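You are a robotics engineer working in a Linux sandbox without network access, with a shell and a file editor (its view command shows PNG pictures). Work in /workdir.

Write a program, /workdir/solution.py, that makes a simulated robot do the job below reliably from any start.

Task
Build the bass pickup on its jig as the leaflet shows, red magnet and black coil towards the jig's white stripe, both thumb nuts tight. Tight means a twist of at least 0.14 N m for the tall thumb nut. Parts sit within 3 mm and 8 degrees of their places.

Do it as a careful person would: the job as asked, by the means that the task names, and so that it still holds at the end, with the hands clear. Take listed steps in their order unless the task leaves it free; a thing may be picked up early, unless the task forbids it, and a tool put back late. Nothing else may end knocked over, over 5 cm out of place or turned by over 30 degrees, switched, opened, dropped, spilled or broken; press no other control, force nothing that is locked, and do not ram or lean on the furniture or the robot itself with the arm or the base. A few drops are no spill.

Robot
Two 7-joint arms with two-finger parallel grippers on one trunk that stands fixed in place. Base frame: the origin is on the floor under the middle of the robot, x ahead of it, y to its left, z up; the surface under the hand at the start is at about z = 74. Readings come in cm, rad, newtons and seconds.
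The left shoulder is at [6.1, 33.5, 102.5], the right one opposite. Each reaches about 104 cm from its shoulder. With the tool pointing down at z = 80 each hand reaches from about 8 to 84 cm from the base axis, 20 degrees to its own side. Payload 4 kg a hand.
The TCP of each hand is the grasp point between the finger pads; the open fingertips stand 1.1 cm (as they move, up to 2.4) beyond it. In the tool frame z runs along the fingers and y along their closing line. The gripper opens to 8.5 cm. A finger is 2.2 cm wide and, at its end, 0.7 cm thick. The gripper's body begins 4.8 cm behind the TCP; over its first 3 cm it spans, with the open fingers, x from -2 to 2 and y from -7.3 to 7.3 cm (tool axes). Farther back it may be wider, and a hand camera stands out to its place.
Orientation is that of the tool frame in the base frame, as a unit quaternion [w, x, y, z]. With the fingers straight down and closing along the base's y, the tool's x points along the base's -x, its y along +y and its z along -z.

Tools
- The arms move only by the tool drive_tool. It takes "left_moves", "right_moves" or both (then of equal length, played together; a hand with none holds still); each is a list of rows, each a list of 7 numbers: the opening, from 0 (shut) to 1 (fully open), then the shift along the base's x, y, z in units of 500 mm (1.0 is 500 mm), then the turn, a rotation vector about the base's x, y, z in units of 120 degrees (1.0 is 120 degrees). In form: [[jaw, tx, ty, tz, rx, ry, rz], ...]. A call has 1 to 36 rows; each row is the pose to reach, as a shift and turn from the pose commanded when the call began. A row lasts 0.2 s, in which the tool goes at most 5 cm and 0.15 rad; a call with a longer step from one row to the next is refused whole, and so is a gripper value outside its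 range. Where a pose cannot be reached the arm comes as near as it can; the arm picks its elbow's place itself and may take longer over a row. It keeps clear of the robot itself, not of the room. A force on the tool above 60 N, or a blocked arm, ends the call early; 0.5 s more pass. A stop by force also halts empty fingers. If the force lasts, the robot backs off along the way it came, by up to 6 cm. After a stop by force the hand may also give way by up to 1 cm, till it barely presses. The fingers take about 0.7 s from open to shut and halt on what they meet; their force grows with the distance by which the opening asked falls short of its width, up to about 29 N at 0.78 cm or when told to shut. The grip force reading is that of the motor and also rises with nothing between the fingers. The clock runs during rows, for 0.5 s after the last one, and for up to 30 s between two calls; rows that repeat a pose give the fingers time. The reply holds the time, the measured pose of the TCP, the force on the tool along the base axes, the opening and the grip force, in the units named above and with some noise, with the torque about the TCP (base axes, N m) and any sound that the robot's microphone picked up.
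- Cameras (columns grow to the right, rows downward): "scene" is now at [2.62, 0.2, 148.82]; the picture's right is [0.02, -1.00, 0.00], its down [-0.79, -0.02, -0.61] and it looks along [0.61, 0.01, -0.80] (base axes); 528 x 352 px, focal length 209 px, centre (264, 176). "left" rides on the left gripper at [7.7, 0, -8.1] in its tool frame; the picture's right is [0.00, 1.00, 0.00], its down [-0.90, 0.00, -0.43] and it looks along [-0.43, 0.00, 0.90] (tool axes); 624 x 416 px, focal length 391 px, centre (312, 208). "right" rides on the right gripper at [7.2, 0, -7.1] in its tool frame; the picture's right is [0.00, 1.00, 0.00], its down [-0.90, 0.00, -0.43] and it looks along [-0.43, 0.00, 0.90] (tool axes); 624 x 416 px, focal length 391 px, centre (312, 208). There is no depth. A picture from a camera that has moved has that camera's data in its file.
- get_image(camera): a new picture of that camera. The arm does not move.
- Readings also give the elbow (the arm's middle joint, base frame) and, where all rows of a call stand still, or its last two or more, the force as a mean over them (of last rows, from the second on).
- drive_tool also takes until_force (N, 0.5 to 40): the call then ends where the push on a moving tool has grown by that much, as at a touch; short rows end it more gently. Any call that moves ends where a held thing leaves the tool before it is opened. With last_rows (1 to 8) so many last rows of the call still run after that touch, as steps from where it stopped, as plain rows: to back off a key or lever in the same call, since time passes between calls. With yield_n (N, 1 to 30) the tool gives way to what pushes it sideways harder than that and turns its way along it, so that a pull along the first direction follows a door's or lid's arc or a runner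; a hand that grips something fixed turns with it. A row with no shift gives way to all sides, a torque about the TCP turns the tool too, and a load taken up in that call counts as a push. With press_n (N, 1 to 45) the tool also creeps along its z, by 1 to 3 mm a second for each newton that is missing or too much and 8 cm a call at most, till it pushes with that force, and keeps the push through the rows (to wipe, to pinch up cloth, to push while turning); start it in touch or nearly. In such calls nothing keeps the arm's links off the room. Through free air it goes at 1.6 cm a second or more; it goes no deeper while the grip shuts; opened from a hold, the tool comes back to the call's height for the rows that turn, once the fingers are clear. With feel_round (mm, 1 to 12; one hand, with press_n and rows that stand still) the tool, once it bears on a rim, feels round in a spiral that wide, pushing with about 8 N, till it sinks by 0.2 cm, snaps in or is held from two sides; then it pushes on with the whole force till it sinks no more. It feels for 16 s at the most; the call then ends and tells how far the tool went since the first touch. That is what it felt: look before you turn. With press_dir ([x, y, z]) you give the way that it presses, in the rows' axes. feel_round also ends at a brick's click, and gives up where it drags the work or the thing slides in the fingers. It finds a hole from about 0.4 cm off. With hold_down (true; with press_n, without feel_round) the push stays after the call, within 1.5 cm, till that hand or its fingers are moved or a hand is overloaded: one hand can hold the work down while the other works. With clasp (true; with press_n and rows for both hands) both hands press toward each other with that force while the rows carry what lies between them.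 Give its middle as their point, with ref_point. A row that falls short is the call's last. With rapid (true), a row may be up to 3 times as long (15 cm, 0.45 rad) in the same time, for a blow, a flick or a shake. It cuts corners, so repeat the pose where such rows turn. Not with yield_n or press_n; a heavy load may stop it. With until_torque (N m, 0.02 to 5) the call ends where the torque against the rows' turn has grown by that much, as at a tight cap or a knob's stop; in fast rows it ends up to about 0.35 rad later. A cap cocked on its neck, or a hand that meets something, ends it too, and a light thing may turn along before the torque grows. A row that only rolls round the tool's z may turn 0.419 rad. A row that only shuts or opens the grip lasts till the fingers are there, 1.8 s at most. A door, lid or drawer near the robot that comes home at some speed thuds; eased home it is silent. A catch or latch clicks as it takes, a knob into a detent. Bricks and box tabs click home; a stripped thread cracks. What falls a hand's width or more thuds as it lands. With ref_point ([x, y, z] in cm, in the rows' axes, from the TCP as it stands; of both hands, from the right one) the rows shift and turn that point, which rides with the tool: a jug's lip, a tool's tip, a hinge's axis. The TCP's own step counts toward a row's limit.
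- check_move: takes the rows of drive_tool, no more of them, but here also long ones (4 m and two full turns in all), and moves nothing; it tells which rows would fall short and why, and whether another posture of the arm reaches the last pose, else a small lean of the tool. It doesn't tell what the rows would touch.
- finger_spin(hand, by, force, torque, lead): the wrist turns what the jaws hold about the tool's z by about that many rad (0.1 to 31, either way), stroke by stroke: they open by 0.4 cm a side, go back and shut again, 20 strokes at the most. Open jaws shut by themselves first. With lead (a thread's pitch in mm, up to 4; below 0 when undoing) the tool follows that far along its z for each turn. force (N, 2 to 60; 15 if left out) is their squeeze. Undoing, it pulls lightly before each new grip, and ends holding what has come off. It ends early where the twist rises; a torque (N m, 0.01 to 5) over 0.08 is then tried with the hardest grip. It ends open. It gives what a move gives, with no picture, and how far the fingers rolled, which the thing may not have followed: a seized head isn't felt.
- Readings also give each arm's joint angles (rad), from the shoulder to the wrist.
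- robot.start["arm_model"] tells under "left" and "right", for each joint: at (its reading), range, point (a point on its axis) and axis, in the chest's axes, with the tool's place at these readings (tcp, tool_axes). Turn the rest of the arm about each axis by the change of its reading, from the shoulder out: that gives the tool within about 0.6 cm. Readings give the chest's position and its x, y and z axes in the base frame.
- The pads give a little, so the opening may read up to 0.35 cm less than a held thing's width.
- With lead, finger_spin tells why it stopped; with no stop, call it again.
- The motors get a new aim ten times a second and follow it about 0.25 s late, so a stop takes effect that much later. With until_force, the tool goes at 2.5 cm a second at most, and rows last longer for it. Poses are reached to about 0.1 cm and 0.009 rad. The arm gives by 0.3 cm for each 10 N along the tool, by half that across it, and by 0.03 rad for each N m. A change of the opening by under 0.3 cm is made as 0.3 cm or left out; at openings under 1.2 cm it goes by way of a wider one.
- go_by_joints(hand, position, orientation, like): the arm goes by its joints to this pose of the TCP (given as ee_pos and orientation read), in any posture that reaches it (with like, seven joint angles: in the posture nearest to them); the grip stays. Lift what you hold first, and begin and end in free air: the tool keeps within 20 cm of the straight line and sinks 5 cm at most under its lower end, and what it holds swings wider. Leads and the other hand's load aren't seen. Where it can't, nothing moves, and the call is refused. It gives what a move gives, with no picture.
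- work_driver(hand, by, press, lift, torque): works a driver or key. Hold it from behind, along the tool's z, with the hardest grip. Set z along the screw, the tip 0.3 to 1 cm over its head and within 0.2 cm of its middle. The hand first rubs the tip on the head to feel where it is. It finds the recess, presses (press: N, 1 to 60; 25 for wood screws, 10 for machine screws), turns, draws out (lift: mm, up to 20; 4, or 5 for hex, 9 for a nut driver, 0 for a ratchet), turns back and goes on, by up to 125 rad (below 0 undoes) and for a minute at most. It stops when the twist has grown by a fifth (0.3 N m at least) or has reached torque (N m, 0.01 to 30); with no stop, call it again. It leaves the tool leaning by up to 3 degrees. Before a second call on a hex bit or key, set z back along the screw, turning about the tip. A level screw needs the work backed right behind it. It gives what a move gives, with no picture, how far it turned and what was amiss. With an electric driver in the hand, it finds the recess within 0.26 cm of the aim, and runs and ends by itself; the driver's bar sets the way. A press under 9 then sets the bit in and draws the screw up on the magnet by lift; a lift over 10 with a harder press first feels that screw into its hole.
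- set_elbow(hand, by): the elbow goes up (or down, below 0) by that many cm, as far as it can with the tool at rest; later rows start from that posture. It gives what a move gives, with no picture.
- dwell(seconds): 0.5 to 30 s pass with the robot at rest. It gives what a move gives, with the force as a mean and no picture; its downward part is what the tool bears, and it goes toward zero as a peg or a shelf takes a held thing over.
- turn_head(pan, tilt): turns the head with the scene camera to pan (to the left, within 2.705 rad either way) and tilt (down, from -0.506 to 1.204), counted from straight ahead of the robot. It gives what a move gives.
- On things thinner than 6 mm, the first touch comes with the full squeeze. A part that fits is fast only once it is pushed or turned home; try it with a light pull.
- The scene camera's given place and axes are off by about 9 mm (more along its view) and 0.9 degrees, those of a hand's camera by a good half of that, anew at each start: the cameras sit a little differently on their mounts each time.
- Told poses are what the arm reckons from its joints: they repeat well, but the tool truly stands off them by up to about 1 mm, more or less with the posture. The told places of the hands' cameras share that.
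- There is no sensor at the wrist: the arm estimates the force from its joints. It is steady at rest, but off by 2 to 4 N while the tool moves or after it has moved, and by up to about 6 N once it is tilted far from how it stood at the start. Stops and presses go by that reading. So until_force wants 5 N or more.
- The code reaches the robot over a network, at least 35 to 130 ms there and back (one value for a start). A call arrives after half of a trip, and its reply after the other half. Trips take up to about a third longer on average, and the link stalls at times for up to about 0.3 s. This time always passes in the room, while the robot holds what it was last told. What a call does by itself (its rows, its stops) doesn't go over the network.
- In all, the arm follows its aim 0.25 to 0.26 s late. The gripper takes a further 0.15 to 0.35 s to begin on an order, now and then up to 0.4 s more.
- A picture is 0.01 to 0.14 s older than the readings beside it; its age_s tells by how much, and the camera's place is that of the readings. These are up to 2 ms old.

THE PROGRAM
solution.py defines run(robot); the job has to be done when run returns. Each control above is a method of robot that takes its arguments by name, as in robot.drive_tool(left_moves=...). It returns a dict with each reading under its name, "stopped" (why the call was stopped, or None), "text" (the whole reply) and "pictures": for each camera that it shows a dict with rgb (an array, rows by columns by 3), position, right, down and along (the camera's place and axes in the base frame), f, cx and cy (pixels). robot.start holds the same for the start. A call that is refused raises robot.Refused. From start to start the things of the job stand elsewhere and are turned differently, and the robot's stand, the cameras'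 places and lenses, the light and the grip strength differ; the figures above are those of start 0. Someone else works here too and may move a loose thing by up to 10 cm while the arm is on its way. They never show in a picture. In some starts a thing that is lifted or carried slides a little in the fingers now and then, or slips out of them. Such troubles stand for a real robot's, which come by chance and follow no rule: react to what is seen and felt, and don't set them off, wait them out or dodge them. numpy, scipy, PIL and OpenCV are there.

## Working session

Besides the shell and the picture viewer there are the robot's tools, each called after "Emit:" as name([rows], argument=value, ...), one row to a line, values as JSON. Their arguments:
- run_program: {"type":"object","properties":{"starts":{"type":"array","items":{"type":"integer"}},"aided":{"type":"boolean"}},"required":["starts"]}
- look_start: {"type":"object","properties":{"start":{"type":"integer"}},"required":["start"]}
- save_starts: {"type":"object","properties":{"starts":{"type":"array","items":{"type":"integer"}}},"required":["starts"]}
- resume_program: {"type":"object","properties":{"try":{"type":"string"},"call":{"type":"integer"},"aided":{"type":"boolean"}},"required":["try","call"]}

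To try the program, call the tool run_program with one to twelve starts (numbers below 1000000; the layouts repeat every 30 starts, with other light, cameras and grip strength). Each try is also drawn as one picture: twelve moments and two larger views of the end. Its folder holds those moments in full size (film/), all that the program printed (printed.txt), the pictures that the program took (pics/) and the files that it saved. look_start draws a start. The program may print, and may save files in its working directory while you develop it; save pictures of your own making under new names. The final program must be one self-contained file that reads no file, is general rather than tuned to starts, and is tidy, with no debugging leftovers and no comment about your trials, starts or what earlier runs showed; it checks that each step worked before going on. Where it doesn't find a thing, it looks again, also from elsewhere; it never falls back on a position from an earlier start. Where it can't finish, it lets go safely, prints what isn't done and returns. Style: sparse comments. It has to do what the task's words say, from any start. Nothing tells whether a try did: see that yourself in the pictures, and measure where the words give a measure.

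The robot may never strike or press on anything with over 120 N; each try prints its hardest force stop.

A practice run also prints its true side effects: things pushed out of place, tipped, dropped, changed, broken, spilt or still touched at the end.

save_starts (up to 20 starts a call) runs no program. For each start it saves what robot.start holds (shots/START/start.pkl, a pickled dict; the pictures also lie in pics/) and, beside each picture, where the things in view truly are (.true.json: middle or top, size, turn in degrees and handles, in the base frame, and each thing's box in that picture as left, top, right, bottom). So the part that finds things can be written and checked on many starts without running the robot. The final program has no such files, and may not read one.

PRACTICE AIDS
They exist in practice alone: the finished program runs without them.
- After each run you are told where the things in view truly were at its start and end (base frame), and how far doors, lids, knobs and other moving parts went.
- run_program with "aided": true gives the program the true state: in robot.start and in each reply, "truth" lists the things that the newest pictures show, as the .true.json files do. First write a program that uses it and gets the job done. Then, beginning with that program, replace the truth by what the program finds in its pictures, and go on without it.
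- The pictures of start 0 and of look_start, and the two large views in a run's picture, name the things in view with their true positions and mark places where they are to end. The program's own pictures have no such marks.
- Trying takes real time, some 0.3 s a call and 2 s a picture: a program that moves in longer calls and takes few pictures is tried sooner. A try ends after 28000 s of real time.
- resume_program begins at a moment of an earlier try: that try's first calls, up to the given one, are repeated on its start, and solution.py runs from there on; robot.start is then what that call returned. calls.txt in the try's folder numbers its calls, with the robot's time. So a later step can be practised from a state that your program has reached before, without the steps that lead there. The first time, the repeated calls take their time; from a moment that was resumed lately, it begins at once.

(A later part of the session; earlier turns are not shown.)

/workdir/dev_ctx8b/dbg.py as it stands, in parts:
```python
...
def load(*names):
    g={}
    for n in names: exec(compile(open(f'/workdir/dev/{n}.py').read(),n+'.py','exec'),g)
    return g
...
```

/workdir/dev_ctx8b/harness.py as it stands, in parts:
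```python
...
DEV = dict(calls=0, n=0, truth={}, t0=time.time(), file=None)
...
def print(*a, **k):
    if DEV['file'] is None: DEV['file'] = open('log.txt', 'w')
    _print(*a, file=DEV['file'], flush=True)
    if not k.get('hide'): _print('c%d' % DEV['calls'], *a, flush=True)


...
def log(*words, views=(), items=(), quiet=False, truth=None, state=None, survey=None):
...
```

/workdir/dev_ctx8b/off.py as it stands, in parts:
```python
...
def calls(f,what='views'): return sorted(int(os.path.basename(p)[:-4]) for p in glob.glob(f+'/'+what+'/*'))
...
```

```bash
cd /workdir; cat dev/harness.py | head -120; cat dev/build.sh dev/res.sh; sed -n 20,130p runs/036_start259/calls.txt | tr '\n' ';' | cut -c1-3500
```

```text
import pickle, os, time, json
np.set_printoptions(precision=2, suppress=True, linewidth=200)
DEV = dict(calls=0, n=0, truth={}, t0=time.time(), file=None)
_print = print


def print(*a, **k):
    if DEV['file'] is None: DEV['file'] = open('log.txt', 'w')
    _print(*a, file=DEV['file'], flush=True)
    if not k.get('hide'): _print('c%d' % DEV['calls'], *a, flush=True)


def overlay(view, items, scale=2):
    im = cv2.resize(view.rgb, None, fx=scale, fy=scale, interpolation=cv2.INTER_CUBIC)
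    for item in items:
        p, uv, n, _ = edge_samples(view, item[0], item[1], item[2] if len(item) > 2 else None)
        if len(p) == 0: continue
        off, bel, best = match_edges(view, uv, n, 1.0)
        for u, b in zip(uv, best):
            cv2.circle(im, tuple(int(round(((x + 0.5) * scale - 0.5) * 16)) for x in u), 16, (0, 255, 0) if b > 0.3 else (255, 0, 255), -1, cv2.LINE_AA, 4)
    return im


def pack(v): return dict(side=v.hand.side, png=cv2.imencode('.png', v.rgb)[1], tool=v.tool, gap=v.gap, told=v.hand.told_turn)


def log(*words, views=(), items=(), quiet=False, truth=None, state=None, survey=None):
    if quiet or DEV.get('mute'): return
    def f(w):
        if isinstance(w, (float, np.floating)): return '%.2f' % w
        if isinstance(w, (list, tuple)): return '[' + ' '.join(f(x) for x in w) + ']'
        if isinstance(w, np.ndarray) and w.size == 6: return '[%.2f %.2f %.2f|%.3f %.3f %.3f]' % tuple(w)
        return str(w)
    tag = ''
    if truth is not None:
        tag += ' T' + f([(t['centre'], t['yaw'], t['tilt']) for t in DEV['truth'] if truth.kind.name.split()[-1] in t['name'] and truth.kind.name.split()[0] in t['name'] and 'board' not in t['name'] and np.linalg.norm(np.array(t['centre'][:2]) - truth.position[:2]) < (1.2 if truth.kind is POLE else 4)])
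    for v in views:
        DEV['n'] += 1; tag += ' <o%03d=c%d>' % (DEV['n'], getattr(v, 'call', 0))
        cv2.imwrite('o%03d.jpg' % DEV['n'], overlay(v, items)[:, :, ::-1], [cv2.IMWRITE_JPEG_QUALITY, 85])
    print('c%d' % DEV['calls'], *map(f, words), tag, hide=True)
    if state is not None: save_state(state)
    if survey is not None:
        job, vs = survey
        pickle.dump(dict(views=[pack(v) for v in vs], mounts={h.side: h.mount for h in job.hands}, jig=job.room.jig.pose), open('survey2.pkl', 'wb'))
        save_state(job)


_look = Hand.look
def look(self):
    v = _look(self); v.call = DEV['calls']
    os.makedirs('views', exist_ok=True)
    d = pack(v); d.update(mount=self.mount, grey=self.grey, truth=DEV['truth'], f=v.f, centre=v.centre)
    pickle.dump(d, open('views/%d.pkl' % v.call, 'wb'))
    return v
Hand.look = look


def instrument(robot):
    for name in ('drive_tool', 'get_image', 'go_by_joints', 'finger_spin', 'dwell', 'check_move', 'set_elbow', 'turn_head'):
        def wrap_call(fn, name):
            def call(**k):
                DEV['calls'] += 1
                if DEV['calls'] > DEV.get('limit', 800): raise TimeoutError
                r = fn(**k)
                if name == 'get_image': DEV['truth'] = r.get('truth', [])
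                if 'sound' in r.get('text', '') or 'microphone' in r.get('text', ''): log('SOUND', [l for l in r['text'].split('\n') if 'sound' in l or 'microphone' in l])
                return r
            return call
        setattr(robot, name, wrap_call(getattr(robot, name), name))


def save_state(job):
    room = job.room
    def th(t): return dict(kind=PARTS.index(t.kind), lie=t.kind.lies.index(t.lie), pose=t.pose, seat=job.seats.index(t.seat) if t.seat else None, score=t.score)
    st = dict(calls=DEV['calls'], table=room.table, boards=room.boards.solids, trays=[(TRAY.lies.index(t.lie), t.pose) for t in room.trays], furn=room.furniture.solids, jig=room.jig.pose,
              things=[th(t) for t in room.things], out=[h.side for h in job.out],
              hands=[dict({k: getattr(h, k) for k in ('reading', 'told_turn', 'nominal', 'mount', 'jaw', 'grey')}, arm=h.arm.__dict__) for h in job.hands])
    os.makedirs('states', exist_ok=True)
    pickle.dump(st, open('states/%d.pkl' % DEV['calls'], 'wb'))


def load_state(robot, path):
    st = pickle.load(open(path, 'rb'))
    job = Job.__new__(Job); job.robot = robot; room = job.room = Room()
    job.seats, job.tight, job.doubts, job.last_seen = [], collections.Counter(), [], {}
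    DEV['calls'] = st['calls']
    room.table = st['table']; room.boards.solids = st['boards']; room.furniture.solids = st['furn']
    if 'trays' in st: room.set_boards([Thing(TRAY, TRAY.lies[l], p) for l, p in st['trays']])
    room.jig = Thing(JIG, JIG.upright, st['jig'])
    seats = {JIG: Seat(JIG, None, room.jig.pose)}; seats[JIG].fill(room.jig, room.jig.pose)
    for kind, base, place in LEAFLET:
        seats[kind] = Seat(kind, seats[base], room.jig.pose @ pose(place)); job.seats.append(seats[kind])
    for t in st['things']:
        k = PARTS[t['kind']]; x = Thing(k, k.lies[t['lie']], t['pose'], t['score']); room.things.append(x)
        if t['seat'] is not None: job.seats[t['seat']].fill(x, t['pose'])
    job.hands = []
    for side, d in zip(SIDES, st['hands']):
        h = Hand.__new__(Hand); h.robot = robot; h.side = side; h.sign = 1 if side == 'left' else -1
        h.__dict__.update({k: v for k, v in d.items() if k != 'arm'})
        h.arm = Arm.__new__(Arm); h.arm.__dict__.update(d['arm']); h.note({}); h.load = None; h.failures = []
        job.hands.append(h)
    job.left, job.right = job.hands
    job.out = [h for h in job.hands if h.side in st['out']]
    job.planner = Planner(room, job.hands)
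    return job


def load_view(job, path):
    d = pickle.load(open(path, 'rb')); h = job.hands[SIDES.index(d['side'])]
    v = View(h, dict(rgb=cv2.imdecode(d['png'], 1), f=d['f'], cx=d['centre'][0] + .5, cy=d['centre'][1] + .5), d['tool'], d['gap']); v.truth = d['truth']
    return v


_run = run
def run(robot):
    instrument(robot)
    try: _run(robot)
    except TimeoutError: print('TOO LONG')
#!/bin/bash
cd /workdir/dev
cat p1_geom.py p2_fit.py p3_models.py p4_hand.py p5_kinds.py p6_find.py p7_plan.py p8_job.py "$@" > ../solution.py
cd ..; python3 -c "import solution" && rm -rf __pycache__
#!/bin/bash
cd /workdir; echo "STATE, LIMIT = '/workdir/runs/$1/states/$2.pkl', $3" > dev/cfg.py; bash dev/build.sh harness.py resume.py cfg.py
20 32.5 s drive_tool;21 34.9 s drive_tool;22 37.8 s drive_tool;23 37.9 s get_image;24 39.9 s drive_tool;25 40.0 s get_image;26 41.8 s drive_tool;27 41.9 s get_image;28 43.7 s drive_tool;29 43.8 s get_image;30 46.2 s drive_tool;31 46.3 s get_image;32 48.1 s drive_tool;33 48.2 s get_image;34 50.1 s drive_tool;35 50.1 s get_image;36 52.2 s drive_tool;37 54.3 s drive_tool;38 60.3 s go_by_joints;39 61.9 s drive_tool;40 62.0 s get_image;41 71.7 s drive_tool;42 76.0 s drive_tool;43 76.0 s get_image;44 80.1 s drive_tool;45 80.2 s get_image;46 85.5 s drive_tool;47 86.9 s drive_tool;48 87.0 s get_image;49 93.0 s drive_tool;50 96.6 s drive_tool;51 96.7 s get_image;52 100.8 s drive_tool;53 100.9 s get_image;54 106.1 s drive_tool;55 107.5 s drive_tool;56 107.6 s get_image;57 140.8 s drive_tool;58 140.9 s get_image;59 142.6 s drive_tool;60 142.7 s get_image;61 146.8 s drive_tool;62 148.2 s drive_tool;63 150.0 s drive_tool;64 152.6 s drive_tool;65 154.6 s drive_tool;66 156.0 s drive_tool;67 158.0 s drive_tool;68 161.6 s drive_tool;69 161.7 s get_image;70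 166.4 s drive_tool;71 166.5 s get_image;72 170.0 s drive_tool;73 170.1 s get_image;74 177.6 s drive_tool;75 177.7 s get_image;76 179.4 s drive_tool;77 179.5 s get_image;78 183.7 s drive_tool;79 185.1 s drive_tool;80 186.9 s drive_tool;81 190.4 s drive_tool;82 190.5 s get_image;83 193.2 s drive_tool;84 193.3 s get_image;85 194.8 s drive_tool;86 194.9 s get_image;87 200.9 s drive_tool;88 202.1 s drive_tool;89 204.1 s drive_tool;90 206.3 s drive_tool;91 206.4 s get_image;92 207.8 s drive_tool;93 207.9 s get_image;94 211.0 s drive_tool;95 211.1 s get_image;96 212.8 s drive_tool;97 212.8 s get_image;98 216.3 s drive_tool;99 217.7 s drive_tool;100 218.5 s drive_tool;101 219.3 s drive_tool;102 220.1 s drive_tool;103 220.9 s drive_tool;104 222.7 s drive_tool;105 227.1 s drive_tool;106 227.2 s get_image;107 229.4 s drive_tool;108 229.5 s get_image;109 232.2 s drive_tool;110 233.8 s drive_tool;111 235.8 s drive_tool;112 238.1 s drive_tool;113 238.2 s get_image;114 239.6 s drive_tool;115 239.7 s get_image;116 243.0 s drive_tool;117 243.1 s get_image;118 244.8 s drive_tool;119 244.9 s get_image;120 248.2 s drive_tool;121 249.7 s drive_tool;122 250.4 s drive_tool;123 251.2 s drive_tool;124 252.0 s drive_tool;125 252.8 s drive_tool;126 254.6 s drive_tool;127 258.7 s drive_tool;128 258.8 s get_image;129 261.0 s drive_tool;130 261.1 s get_image;
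```

View /workdir/runs/036_start259/film.png

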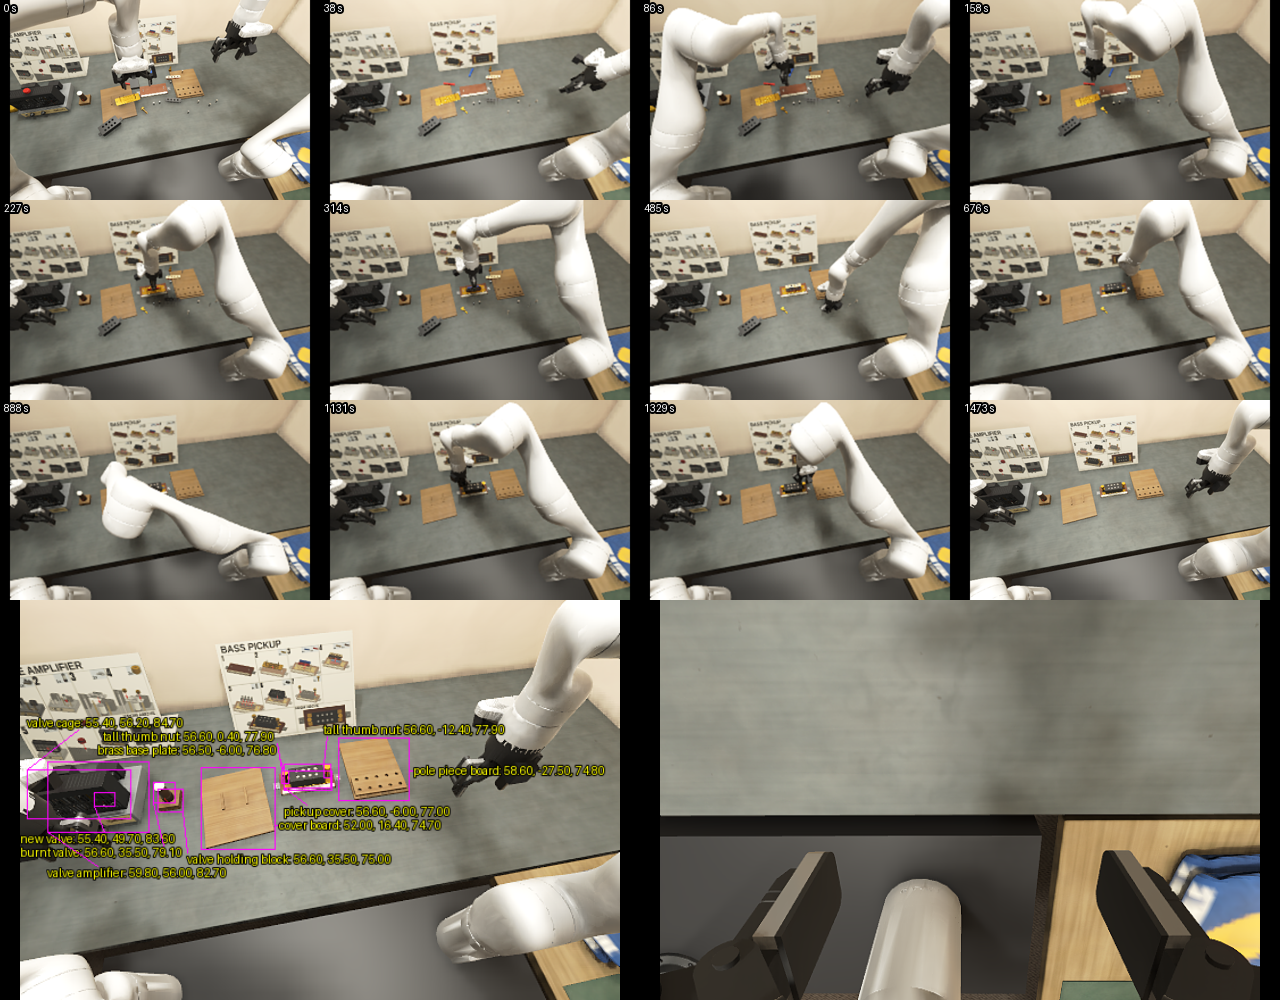

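```bash
cd /workdir; grep -n "stopped" dev/p*.py | head -20; python3 - <<'E'
s=open('dev/harness.py').read()
if 'STOPPED' not in s:
    s=s.replace("                if name == 'get_image': DEV['truth']", "                if r.get('stopped') and 'until' not in str(r['stopped']) : log('STOPPED', name, r['stopped'], r.get('left_force'), r.get('right_force'), r.get('right_ee_pos'))\n                if name == 'get_image': DEV['truth']")
    open('dev/harness.py','w').write(s)
E
bash dev/build.sh harness.py; grep -n STOPPED solution.py | head -3
```

```text
dev/p4_hand.py:156:        self.stopped = reply.get("stopped")
dev/p4_hand.py:178:            if self.stopped:
dev/p4_hand.py:233:        log("via clearing", self.side, self.load is not None, self.stopped, difference(target, self.tool))
dev/p4_hand.py:256:            log("slip", self.stopped, self.gap, self.tool[:3, 3])
dev/p8_job.py:242:        log("descended", difference(hand.tool, tool), bool(hand.stopped), hand.gap)
dev/p8_job.py:243:        if hand.stopped and (hand.tool[:3, 3] - tool[:3, 3]) @ up > 0.2:
dev/p8_job.py:245:        if np.linalg.norm(difference(hand.tool, tool)[:3]) > 0.1 and not hand.stopped:
dev/p8_job.py:276:        log("touched", bool(hand.stopped), difference(hand.tool, plan.grasp))
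dev/p8_job.py:280:        log("slid", hand.stopped, difference(hand.tool, end), hand.reading["force"])
dev/p8_job.py:363:                log("descent", bool(hand.stopped), height(), drop, difference(goal, hand.tool @ load.pose)[[0, 1, 3, 4, 5]], hand.reading["force"])
dev/p8_job.py:373:                log("felt", hand.stopped, height(), difference(goal, hand.tool @ load.pose)[[0, 1, 3, 4, 5]])
dev/p8_job.py:404:        if not hand.stopped:
dev/p8_job.py:407:        log("set down", bool(hand.stopped), difference(goal, hand.tool @ load.pose), hand.reading["force"])
dev/p8_job.py:428:        log("pressed", seat.kind.name, hand.tool[2, 3] - tool[2, 3], bool(hand.stopped), hand.reading["force"])
dev/p8_job.py:429:        if hand.stopped and (hand.tool[2, 3] - tool[2, 3] > 0.15 or seat.kind is COVER):
dev/p8_job.py:557:            log("ran", depth, [hand.stopped for hand in self.out])
dev/p8_job.py:561:            log("spun", twist_asked, hand.stopped, depth, hand.tool[2, 3] - seat.position[2], hand.gap)
dev/p8_job.py:562:            if firm := "torque asked" in (hand.stopped or ""):
2433:                if r.get('stopped') and 'until' not in str(r['stopped']) : log('STOPPED', name, r['stopped'], r.get('left_force'), r.get('right_force'), r.get('right_ee_pos'))
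```

Emit:
run_program(starts=[259], aided=true)

```text
start 259: the program ran to its end; ended at 1300 s after 473 calls; force stops 0; side effects: none; picture: runs/037_start259/film.png
truly, at the start (base frame, cm): brass base plate middle [52.4, 10.0, 76.8], turned 102.0 degrees; red bar magnet middle [63.9, 8.7, 75.3], turned 72.0 degrees; black coil middle [47.2, -16.2, 75.1], turned -105.0 degrees; pole piece middle [46.5, -4.6, 75.2], turned 28.0 degrees; pole piece middle [46.7, -8.2, 75.2], turned -34.0 degrees; pole piece middle [67.4, -27.4, 76.0], turned -153.0 degrees; pole piece middle [37.5, -22.9, 75.2], turned 109.0 degrees; blue bar magnet middle [72.0, -6.7, 74.5], turned -27.0 degrees; cream coil middle [64.0, -20.2, 75.5], turned 85.0 degrees; pole piece middle [41.6, -41.2, 75.2], turned -55.0 degrees; pole piece middle [60.4, -17.7, 75.2], turned 94.0 degrees; pole piece middle [39.8, -36.4, 75.2], turned 22.0 degrees; pole piece middle [43.0, -30.6, 75.2], turned -171.0 degrees; pickup cover middle [36.6, 20.4, 76.1], turned 121.0 degrees; tall thumb nut middle [43.1, 1.2, 74.8], turned -65.0 degrees; tall thumb nut middle [72.8, -20.2, 74.8], turned 37.0 degrees
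truly, at the end (base frame, cm): brass base plate middle [56.6, -5.9, 76.8], turned 91.0 degrees; pickup cover middle [56.7, -6.1, 77.0], turned 90.0 degrees; tall thumb nut middle [56.6, -12.4, 77.9], turned 18.0 degrees; tall thumb nut middle [56.6, 0.4, 77.9], turned 45.0 degrees; new valve middle [55.4, 49.7, 83.6], turned -90.0 degrees; burnt valve middle [56.6, 35.5, 79.1], turned -90.0 degrees; valve cage middle [55.4, 56.2, 84.7], turned -90.0 degrees; valve holding block middle [56.6, 35.5, 75.0], turned -90.0 degrees; pole piece board middle [58.6, -27.5, 74.8], turned -90.0 degrees; cover board middle [52.0, 16.4, 74.7], turned -84.0 degrees; valve amplifier middle [59.8, 56.0, 82.7], turned -90.0 degrees
truly, parts that move: valve amplifier tone knob turns from 0 (shut) to 300 (open) degrees: 0 at the start, 0 to 0 on the way, 0 at the end
c278 the pole piece slipped out of the fingers; looking again
c311 the pole piece slipped out of the fingers; looking again
c473 The pickup is built.
c473 real time 1223 s, cpu 134 s
```

```bash
cd /workdir; cp dev/final_v2.py solution.py; python3 - <<'E'
import json,glob,os
import numpy as np
rows=[l.split() for l in open('runs/036_start259/calls.txt')]
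pics=sorted([p for p in glob.glob('runs/036_start259/pics/*.json')], key=lambda p:int(os.path.basename(p).split('_')[0]))
print(len(pics), [os.path.basename(p) for p in pics[:8]], sum(r[3]=='get_image' for r in rows))
print(json.load(open(pics[5])))
prev=0; out=[]
k=0
for r in rows:
    t=float(r[1]); 
    if r[3]=='get_image': k+=1
    if int(r[0])>335: out.append('%s%s%.1f'%(r[0],{'drive_tool':'d','get_image':'[p%d]'%k,'go_by_joints':'J','finger_spin':'S'}.get(r[3],r[3]),t-prev))
    prev=t
print(' '.join(out))
E
sed -n 535,600p dev/p8_job.py
```

```text
159 ['000_left.json', '000_scene.json', '000_right.json', '007_left.json', '009_left.json', '012_left.json', '014_left.json', '016_left.json'] 156
{'position': [63.92, 21.9, 107.97], 'right': [0.0044, -1.0, -0.0022], 'down': [-1.0, -0.0044, 0.0055], 'along': [-0.0056, 0.0022, -1.0], 'f': 390.9, 'cx': 312.0, 'cy': 208.0, 'age_s': 0.029}
336d1.7 337d1.8 338d6.3 339[p114]0.0 340d2.8 341[p115]0.1 342d6.8 343d7.3 344d2.0 345d2.0 346d1.6 347[p116]0.1 348d1.4 349[p117]0.1 350d3.4 351d2.8 352J9.5 353d2.3 354[p118]0.0 355d1.7 356[p119]0.1 357d3.9 358d1.2 359d1.2 360d1.8 361d2.5 362d2.0 363d4.3 364[p120]0.1 365d4.7 366[p121]0.1 367d3.4 368[p122]0.1 369d6.6 370d2.3 371J3.6 372d2.6 373d6.1 374[p123]0.1 375d1.6 376[p124]0.1 377d4.3 378d1.4 379d1.8 380d7.9 381d2.0 382[p125]0.0 383d2.3 384d2.2 385d1.6 386d2.0 387d4.0 388d3.3 389[p126]0.0 390d2.2 391[p127]0.1 392d3.4 393d1.2 394d1.8 395d3.6 396[p128]0.1 397d2.3 398[p129]0.1 399d1.7 400[p130]0.1 401d4.3 402d1.4 403d2.0 404d2.2 405[p131]0.1 406d1.5 407[p132]0.1 408d20.9 409[p133]0.1 410d1.7 411[p134]0.1 412d4.8 413d5.6 414d2.0 415d4.5 416[p135]0.1 417d4.7 418[p136]0.1 419d3.5 420[p137]0.1 421d11.9 422[p138]0.1 423d1.5 424[p139]0.1 425d4.1 426d1.4 427d1.8 428d6.2 429d1.8 430d2.0 431d2.2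 432d1.8 433d2.0 434d2.8 435d2.8 436J5.4 437d1.7 438[p140]0.1 439d1.7 440[p141]0.0 441d4.0 442d1.4 443d1.8 444d3.8 445[p142]0.1 446d2.3 447d2.2 448d1.6 449d2.0 450d4.0 451[p143]0.1 452d1.7 453[p144]0.1 454d3.4 455d1.2 456d1.8 457d3.7 458[p145]0.1 459d2.2 460[p146]0.1 461d3.7 462d1.6 463d2.0 464d2.1 465[p147]0.1 466d1.4 467[p148]0.1 468d2.9 469d2.8 470d1.2 471S62.2 472d1.2 473d1.2 474S70.3 475d1.2 476d1.2 477S61.2 478d1.2 479d1.2 480S30.9 481d1.2 482d1.2 483S13.7 484d2.6 485d2.0 486[p149]0.1 487d1.4 488[p150]0.1 489d2.6 490d2.8 491d1.2 492S62.0 493d1.2 494d1.2 495S71.3 496d1.2 497d1.2 498S55.2 499d2.6 500d2.1 501[p151]0.0 502d1.5 503[p152]0.1 504d3.7 505d2.9 506d1.2 507S11.0 508d1.2 509d1.2 510S23.1 511d2.6 512d2.2 513[p153]0.1 514d1.5 515[p154]0.1 516d2.3 517d2.8 518d1.2 519S14.2 520d2.6 521d1.8 522[p155]0.1 523d1.5 524[p156]0.0 525d3.3
            except Trouble as trouble:
                self.recover(trouble)

    def grasp_nut(self, seat, depth):
        """Brings the open fingers round a nut that has gone so far down its stud, and returns the hand."""
        hold = NUT.upright.holds[0]
        hand, tool = self.reach_for(seat, hold.tool)
        tool[2, 3] = seat.position[2] + hold.tool[2, 3] - min(depth, RUN)
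        if hand.near(tool, 0.6, np.inf) and hand.gap > hold.width + 0.5:
            tool = upright(tool[:3, 3], yaw_of(hand.tool) + np.pi)
        else:
            self.go(hand, shifted(tool, 2.5 * Z), hold.width + 1.6)
        for _ in range(2):
            hand.move(tool, shift=0.3, until_force=TOUCH)
        return hand

    def tighten(self, seat):
        """Runs a nut down its stud with a light grip, then turns it with the hardest till the wrist feels it tight."""
        self.doubts = [seat.position]
        depth = seat.position[2] - seat.thing.position[2]
        for _ in range(int((RUN - depth) / (17 * LEAD))):
            depth += LEAD * self.grasp_nut(seat, depth).spin(16, 15, TWISTS[0])
            log("ran", depth, [hand.stopped for hand in self.out])
        for twist_asked in TWISTS:
            hand = self.grasp_nut(seat, depth)
            depth += LEAD * hand.spin(float(np.clip((RUN - depth) / LEAD + 3, 3, 20)), 60, twist_asked)
            log("spun", twist_asked, hand.stopped, depth, hand.tool[2, 3] - seat.position[2], hand.gap)
            if firm := "torque asked" in (hand.stopped or ""):
                break
        hand.move(shifted(hand.tool, 4 * Z), shift=0.5)
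        seat.thing.pose[2, 3] = seat.position[2] - min(depth, RUN)
        home, result = self.sits(seat, self.views_over(hand, hand.tool, (0, 0, FULL_GAP), (3, 6, FULL_GAP)))
        depth = np.clip(seat.position[2] - result.pose[2, 3], 0, RUN)
        log("tightened", firm, home, depth, truth=seat)
        tight = firm and home and depth > 0.2
        seat.thing.pose[2, 3] = seat.position[2] - (RUN if tight else depth)
        if not firm and depth < 0.1:
            self.lose(seat.thing)
            self.room.things.append(Thing(NUT, NUT.upright, result.pose))
        if not tight:
            raise Trouble("a thumb nut does not come tight")
        self.tight[seat] += 1

    def build(self):
        for shift in (0, -4, 4):
            try:
                self.survey(shift)
                break
            except Trouble as trouble:
                print(f"{trouble}; looking again")
                self.room.jig = None
        else:
            raise Trouble("the jig was not found")
        for seat in 5 * self.seats[-2:]:
            self.fill_seats()
            # Each nut is tried a second time, since the cover settles under the other one.
            if self.tight[seat] < 2:
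                try:
                    self.tighten(seat)
                except Trouble as trouble:
                    self.recover(trouble)


def run(robot):
    job = Job(robot)
    try:
```

```bash
cd /workdir; cat dev/mm.py; python3 dev/mm.py runs/036_start259 /tmp/m259.png 376 382 389 391 396 398 400 405 409 411 416 418 420 422 424 438 440 445 451 458
```

```text
import sys, glob, os
import cv2, numpy as np
d=sys.argv[1]; out=sys.argv[2]
tiles=[]
for n in sys.argv[3:]:
    p=glob.glob(f'{d}/pics/{int(n):03d}_*.png')[0]
    im=cv2.resize(cv2.imread(p),(468,312),interpolation=cv2.INTER_AREA)
    cv2.putText(im,os.path.basename(p),(5,20),0,0.6,(0,255,255),2)
    tiles.append(im)
while len(tiles)%3: tiles.append(np.zeros_like(tiles[0]))
cv2.imwrite(out,np.vstack([np.hstack(tiles[i:i+3]) for i in range(0,len(tiles),3)]))Traceback (most recent call last):
  File "/workdir/dev/mm.py", line 6, in <module>
    p=glob.glob(f'{d}/pics/{int(n):03d}_*.png')[0]
      ~~~~~~~~~~~~~~~~~~~~~~~~~~~~~~~~~~~~~~~~~^^^
IndexError: list index out of range
```

View /tmp/m259.png

```text
The path /tmp/m259.png does not exist. Please provide a valid path.
```

```bash
cd /workdir; ls runs/036_start259/pics/*.png | xargs -n1 basename | sort -n | tail -45 | tr '\n' ' '; L=$(ls runs/036_start259/pics/*.png | xargs -n1 basename | sort -n | cut -d_ -f1 | awk '$1>=376 && $1<=460' | head -21 | tr '\n' ' '); echo; echo $L; python3 dev/mm.py runs/036_start259 /tmp/m259.png $L
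```

```text
374_right.png 376_right.png 381_right.png 383_right.png 390_right.png 392_right.png 397_right.png 399_right.png 408_right.png 410_right.png 412_right.png 419_left.png 421_left.png 427_left.png 434_right.png 436_right.png 442_right.png 444_right.png 446_right.png 451_right.png 453_right.png 456_right.png 458_right.png 463_right.png 465_right.png 467_right.png 469_right.png 471_right.png 486_right.png 488_right.png 494_right.png 500_right.png 502_right.png 507_right.png 509_right.png 514_right.png 516_right.png 538_right.png 540_right.png 556_right.png 558_right.png 569_right.png 571_right.png 578_right.png 580_right.png 
376 381 383 390 392 397 399 408 410 412 419 421 427 434 436 442 444 446 451 453 456
```

View /tmp/m259.png

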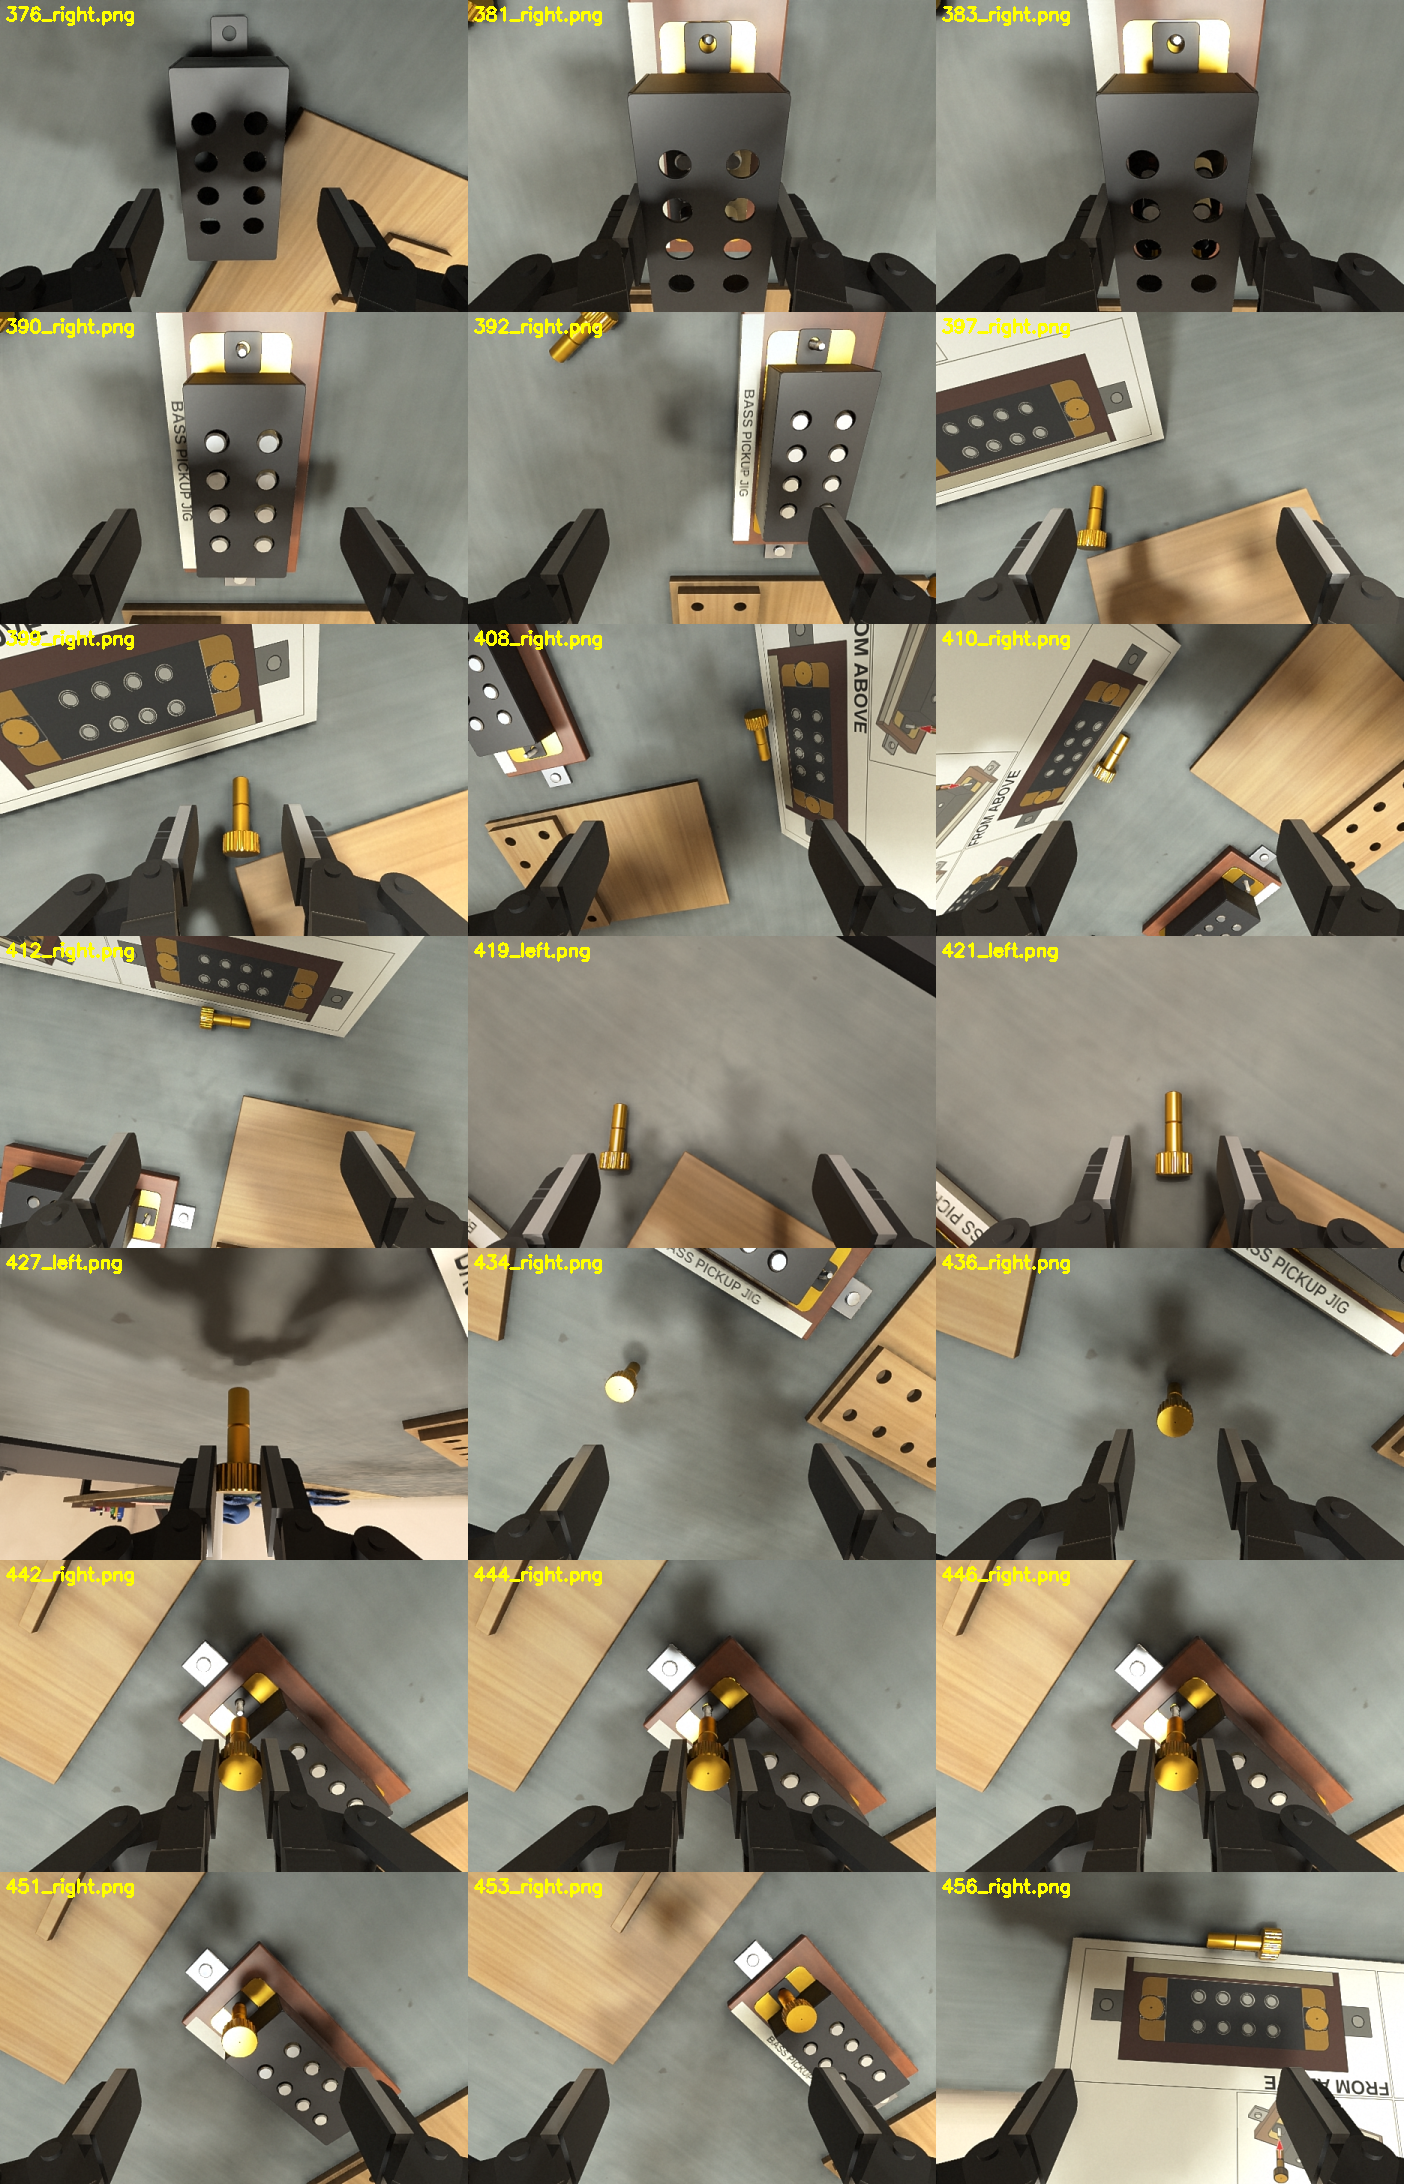

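```bash
cd /workdir; python3 dev/mm.py runs/036_start259 /tmp/m259.png 458 463 465 467 469 471 486 488 494; ls runs/036_start259/film; for n in 456 458 463 465 467 469 471 486; do cat runs/036_start259/pics/${n}_right.json | tr -d '\n '; echo; done
```

```text
00_0s.png
01_38s.png
02_86s.png
03_158s.png
04_227s.png
05_314s.png
06_485s.png
07_676s.png
08_888s.png
09_1131s.png
10_1329s.png
11_1473s.png
{"position":[67.03,-21.27,91.54],"right":[-0.1009,0.9949,-0.0016],"down":[0.698,0.0719,0.7125],"along":[0.7091,0.0707,-0.7017],"f":390.9,"cx":312.0,"cy":208.0,"age_s":0.037}
{"position":[66.39,-15.23,87.08],"right":[-0.1025,0.9947,-0.0018],"down":[0.6963,0.0731,0.714],"along":[0.7104,0.0719,-0.7001],"f":390.9,"cx":312.0,"cy":208.0,"age_s":0.038}
{"position":[72.68,-4.86,99.21],"right":[0.9834,-0.1813,-0.0021],"down":[-0.1622,-0.8846,0.4374],"along":[-0.0812,-0.4298,-0.8992],"f":390.9,"cx":312.0,"cy":208.0,"age_s":0.047}
{"position":[78.03,-25.4,99.26],"right":[-0.7717,-0.636,0.0],"down":[-0.5722,0.6942,0.4368],"along":[-0.2779,0.337,-0.8996],"f":390.9,"cx":312.0,"cy":208.0,"age_s":0.049}
{"position":[73.1,-15.59,101.85],"right":[0.2532,-0.9674,-0.0013],"down":[-0.9625,-0.252,0.1003],"along":[-0.0974,-0.024,-0.9949],"f":390.9,"cx":312.0,"cy":208.0,"age_s":0.025}
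{"position":[67.1,-23.77,91.02],"right":[-0.9607,-0.1034,-0.2575],"down":[-0.2075,0.884,0.4191],"along":[0.1844,0.456,-0.8707],"f":390.9,"cx":312.0,"cy":208.0,"age_s":0.044}
{"position":[72.88,-23.15,88.18],"right":[-0.9611,-0.1053,-0.2553],"down":[-0.2078,0.8847,0.4173],"along":[0.1819,0.4541,-0.8722],"f":390.9,"cx":312.0,"cy":208.0,"age_s":0.054}
{"position":[37.94,-12.82,95.69],"right":[1.0,0.001,-0.0023],"down":[0.0002,-0.9469,-0.3217],"along":[-0.0025,0.3217,-0.9469],"f":390.9,"cx":312.0,"cy":208.0,"age_s":0.031}
```

View /tmp/m259.png

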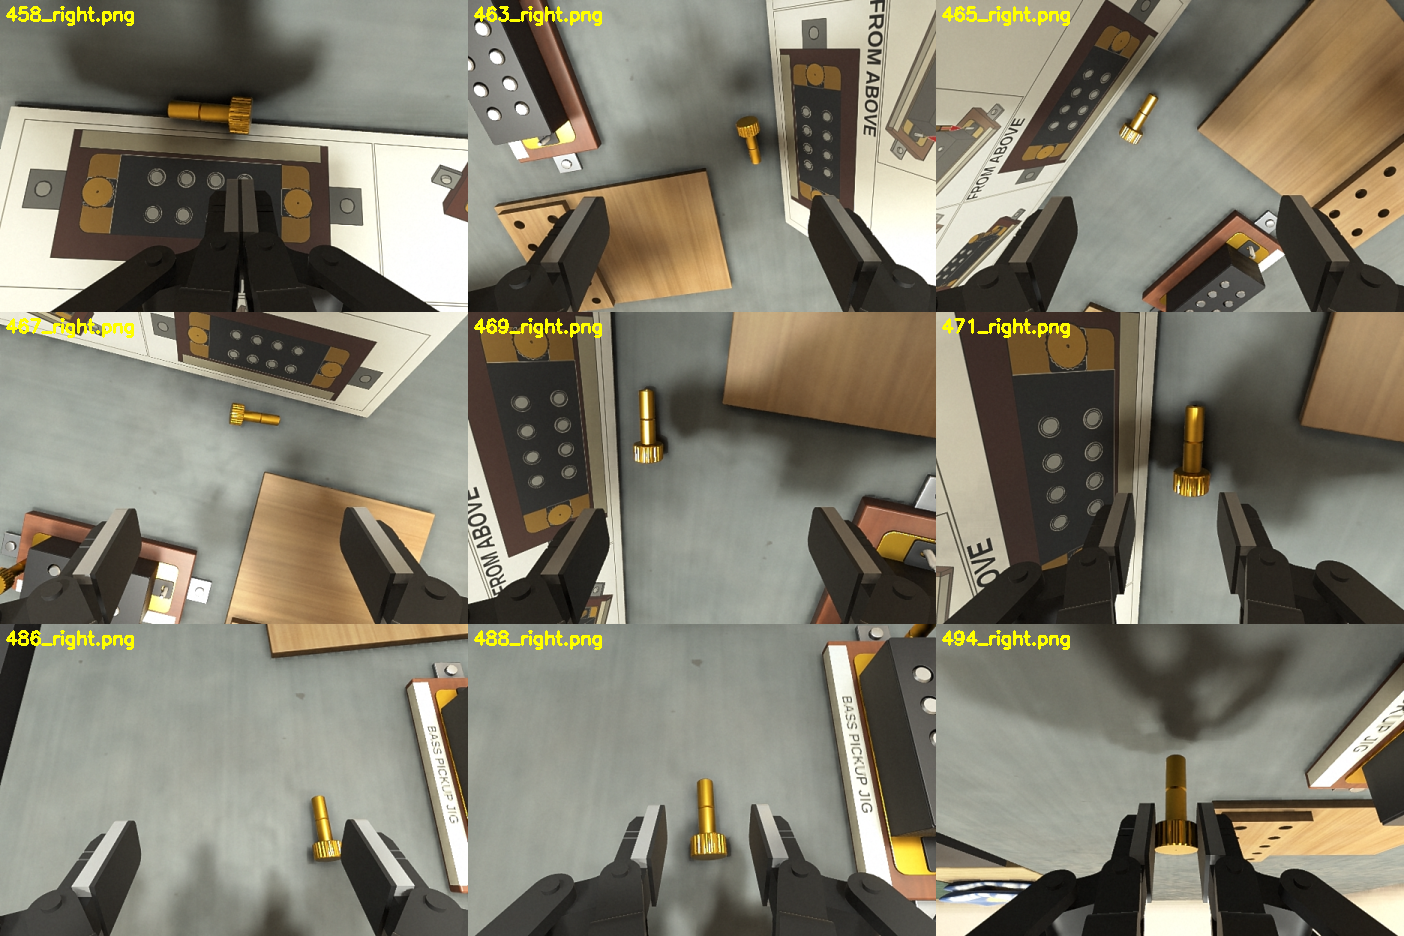

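```bash
cd /workdir; sed -n 262,290p dev/p8_job.py; cat > solution.py <<'E'
def run(robot):
    print(robot.start.get("stopped"), robot.start["text"][:900])
E
```

```text
    @staticmethod
    def gauge(hand, magnet):
        """Tells by its width whether a magnet lies flat or on its side. False if that is not as was thought."""
        gaps = []
        for _ in range(4):
            hand.grip(0)
            gaps.append(hand.gap)
        log("gauged", gaps)
        before, magnet.lie = magnet.lie, MAGNET_LIES[0 if np.mean(gaps) > 1.045 else 1]
        return magnet.lie is before

    def slide(self, plan):
        hand, over = plan.hand, shifted(plan.grasp, 1.2 * Z)
        hand.drive(between(hand.tool, over, 0.5) + between(over, shifted(plan.grasp, -0.7 * Z), 0.15), until_force=TOUCH)
        log("touched", bool(hand.stopped), difference(hand.tool, plan.grasp))
        end = plan.goal @ plan.twin @ plan.hold.tool
        end[2, 3] = hand.tool[2, 3]
        hand.drive(between(hand.tool, end, 0.25, 0.03), press_n=8, press_dir=[0, 0, -1])
        log("slid", hand.stopped, difference(hand.tool, end), hand.reading["force"])
        hand.move(shifted(hand.tool, 4 * Z), shift=0.8)
        self.lose(plan.thing, plan.goal[:3, 3])
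        self.look_again(plan.goal[:3, 3])

    @staticmethod
    def see_load(hand, view, wide):
        """Finds how the load sits in the fingers, in which it may have slid."""
        load, shape = hand.load, hand.load.thing.lie.shape
        held, pads = view.tool @ load.pose, view.tool @ pose((tip(load.width) - 0.5) * Z)
        ray = unit(held[:3, 3] - view.camera[:3, 3])
```

Emit:
resume_program(try="036_start259", call=414)

```text
start 259: the program ran to its end; ended at 812 s after 0 calls; force stops 1, the hardest at 74 N; side effects: none; picture: runs/038_start259/film.png
truly, at the start (base frame, cm): brass base plate middle [52.4, 10.0, 76.8], turned 102.0 degrees; red bar magnet middle [63.9, 8.7, 75.3], turned 72.0 degrees; black coil middle [47.2, -16.2, 75.1], turned -105.0 degrees; pole piece middle [46.5, -4.6, 75.2], turned 28.0 degrees; pole piece middle [46.7, -8.2, 75.2], turned -34.0 degrees; pole piece middle [67.4, -27.4, 76.0], turned -153.0 degrees; pole piece middle [37.5, -22.9, 75.2], turned 109.0 degrees; blue bar magnet middle [72.0, -6.7, 74.5], turned -27.0 degrees; cream coil middle [64.0, -20.2, 75.5], turned 85.0 degrees; pole piece middle [41.6, -41.2, 75.2], turned -55.0 degrees; pole piece middle [60.4, -17.7, 75.2], turned 94.0 degrees; pole piece middle [39.8, -36.4, 75.2], turned 22.0 degrees; pole piece middle [43.0, -30.6, 75.2], turned -171.0 degrees; pickup cover middle [36.6, 20.4, 76.1], turned 121.0 degrees; tall thumb nut middle [43.1, 1.2, 74.8], turned -65.0 degrees; tall thumb nut middle [72.8, -20.2, 74.8], turned 37.0 degrees
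truly, at the end (base frame, cm): brass base plate middle [56.6, -6.0, 76.8], turned 90.0 degrees; red bar magnet middle [55.5, -6.0, 75.9], turned 90.0 degrees; black coil middle [55.4, -6.0, 77.1], turned -90.0 degrees; pole piece middle [57.7, -3.2, 77.6], turned 80.0 degrees; pole piece middle [57.7, -5.0, 77.6], turned 19.0 degrees; pole piece middle [57.8, -8.9, 77.6], turned -70.0 degrees; pole piece middle [55.4, -3.1, 77.6], turned 170.0 degrees; blue bar magnet middle [57.7, -6.0, 75.9], turned -89.0 degrees; cream coil middle [57.7, -6.0, 77.1], turned 90.0 degrees; pole piece middle [55.4, -5.1, 77.6], turned -86.0 degrees; pickup cover middle [56.6, -5.9, 77.0], turned 90.0 degrees; tall thumb nut middle [56.6, 0.4, 78.4], turned 95.0 degrees; tall thumb nut middle [74.8, -16.7, 74.8], turned -172.0 degrees; leaflet middle [87.0, -6.0, 87.3], turned -90.0 degrees; pole piece board middle [58.6, -27.5, 74.8], turned -90.0 degrees; new valve middle [55.4, 49.7, 83.6], turned -90.0 degrees
None time: 812.4
left_ee_pos: [30.04, 38.03, 99.94]
left_orientation: [0.001, 1.0, 0.003, 0.001]
left_force: [0.4, 1.5, -2.3]
left_mean force: [0.5, 1.54, -2.33]
left_torque: [-0.13, 0.09, -0.01]
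left_finger_gap: 8.53
left_gripper_force: 0.0
left_joint angles: [1.042, -0.267, 1.025, 2.131, 0.248, 1.161, -0.14]
left_elbow: [1.4, 42.59, 143.21]
right_ee_pos: [70.38, -14.9, 79.78]
right_orientation: [0.171, -0.049, 0.984, 0.009]
right_force: [-1.7, -2.2, -0.5]
right_mean force: [-1.59, -1.67, -0.4]
right_torque: [0.17, -0.17, -0.11]
right_finger_gap: 0.0
right_gripper_force: 25.9
right_joint angles: [0.021, 0.965, -0.546, 1.368, 0.845, 0.693, 2.347]
right_elbow: [40.41, -32.91, 126.7]
right joints allow a turn about the tool's z of: [6.283, -0.873]
chest position: [-0.01, -0.02, 102.47]
chest axes: [[1.0, 0.0, 0.0], [0.0, 1.0, 0.0], [0.0, 0.0, 1.0]]
head pan, tilt: [-0.18, 1.007]
stops so far: 2
```

```bash
cd /workdir; cat > solution.py <<'E'
def run(robot):
    print(robot.start.get("stopped"))
    print("\n".join(l for l in robot.start["text"].split("\n") if not l.startswith(("left", "chest", "head"))))
E
```

```text
(no output)
```

Emit:
resume_program(try="036_start259", call=413)

```text
start 259: the program ran to its end; ended at 810 s after 0 calls; force stops 1, the hardest at 74 N; side effects: none; picture: runs/039_start259/film.png
truly, at the start (base frame, cm): brass base plate middle [52.4, 10.0, 76.8], turned 102.0 degrees; red bar magnet middle [63.9, 8.7, 75.3], turned 72.0 degrees; black coil middle [47.2, -16.2, 75.1], turned -105.0 degrees; pole piece middle [46.5, -4.6, 75.2], turned 28.0 degrees; pole piece middle [46.7, -8.2, 75.2], turned -34.0 degrees; pole piece middle [67.4, -27.4, 76.0], turned -153.0 degrees; pole piece middle [37.5, -22.9, 75.2], turned 109.0 degrees; blue bar magnet middle [72.0, -6.7, 74.5], turned -27.0 degrees; cream coil middle [64.0, -20.2, 75.5], turned 85.0 degrees; pole piece middle [41.6, -41.2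, 75.2], turned -55.0 degrees; pole piece middle [60.4, -17.7, 75.2], turned 94.0 degrees; pole piece middle [39.8, -36.4, 75.2], turned 22.0 degrees; pole piece middle [43.0, -30.6, 75.2], turned -171.0 degrees; pickup cover middle [36.6, 20.4, 76.1], turned 121.0 degrees; tall thumb nut middle [43.1, 1.2, 74.8], turned -65.0 degrees; tall thumb nut middle [72.8, -20.2, 74.8], turned 37.0 degrees
truly, at the end (base frame, cm): brass base plate middle [56.6, -6.0, 76.8], turned 90.0 degrees; red bar magnet middle [55.5, -6.0, 75.9], turned 90.0 degrees; black coil middle [55.4, -6.0, 77.1], turned -90.0 degrees; pole piece middle [57.7, -3.2, 77.6], turned 80.0 degrees; pole piece middle [57.7, -5.0, 77.6], turned 19.0 degrees; pole piece middle [57.8, -8.9, 77.6], turned -70.0 degrees; pole piece middle [55.4, -3.1, 77.6], turned 170.0 degrees; blue bar magnet middle [57.7, -6.0, 75.9], turned -89.0 degrees; cream coil middle [57.7, -6.0, 77.1], turned 90.0 degrees; pole piece middle [55.4, -5.1, 77.6], turned -86.0 degrees; pickup cover middle [56.6, -5.9, 77.0], turned 90.0 degrees; tall thumb nut middle [56.6, 0.4, 78.4], turned 95.0 degrees; tall thumb nut middle [74.8, -16.7, 74.8], turned -172.0 degrees; leaflet middle [87.0, -6.0, 87.3], turned -90.0 degrees; pole piece board middle [58.6, -27.5, 74.8], turned -90.0 degrees; new valve middle [55.4, 49.7, 83.6], turned -90.0 degrees
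None
time: 810.4
right_ee_pos: [70.91, -14.87, 76.61]
right_orientation: [0.179, -0.049, 0.983, 0.01]
right_force: [5.2, 0.8, 6.8]
right_torque: [-0.17, -0.18, 0.06]
right_finger_gap: 0.0
right_gripper_force: 26.0
right_joint angles: [0.042, 1.009, -0.497, 1.381, 0.89, 0.613, 2.299]
right_elbow: [41.5, -32.1, 125.08]
right joints allow a turn about the tool's z of: [6.283, -0.873]
stops so far: 2, the hardest at 74 N
```

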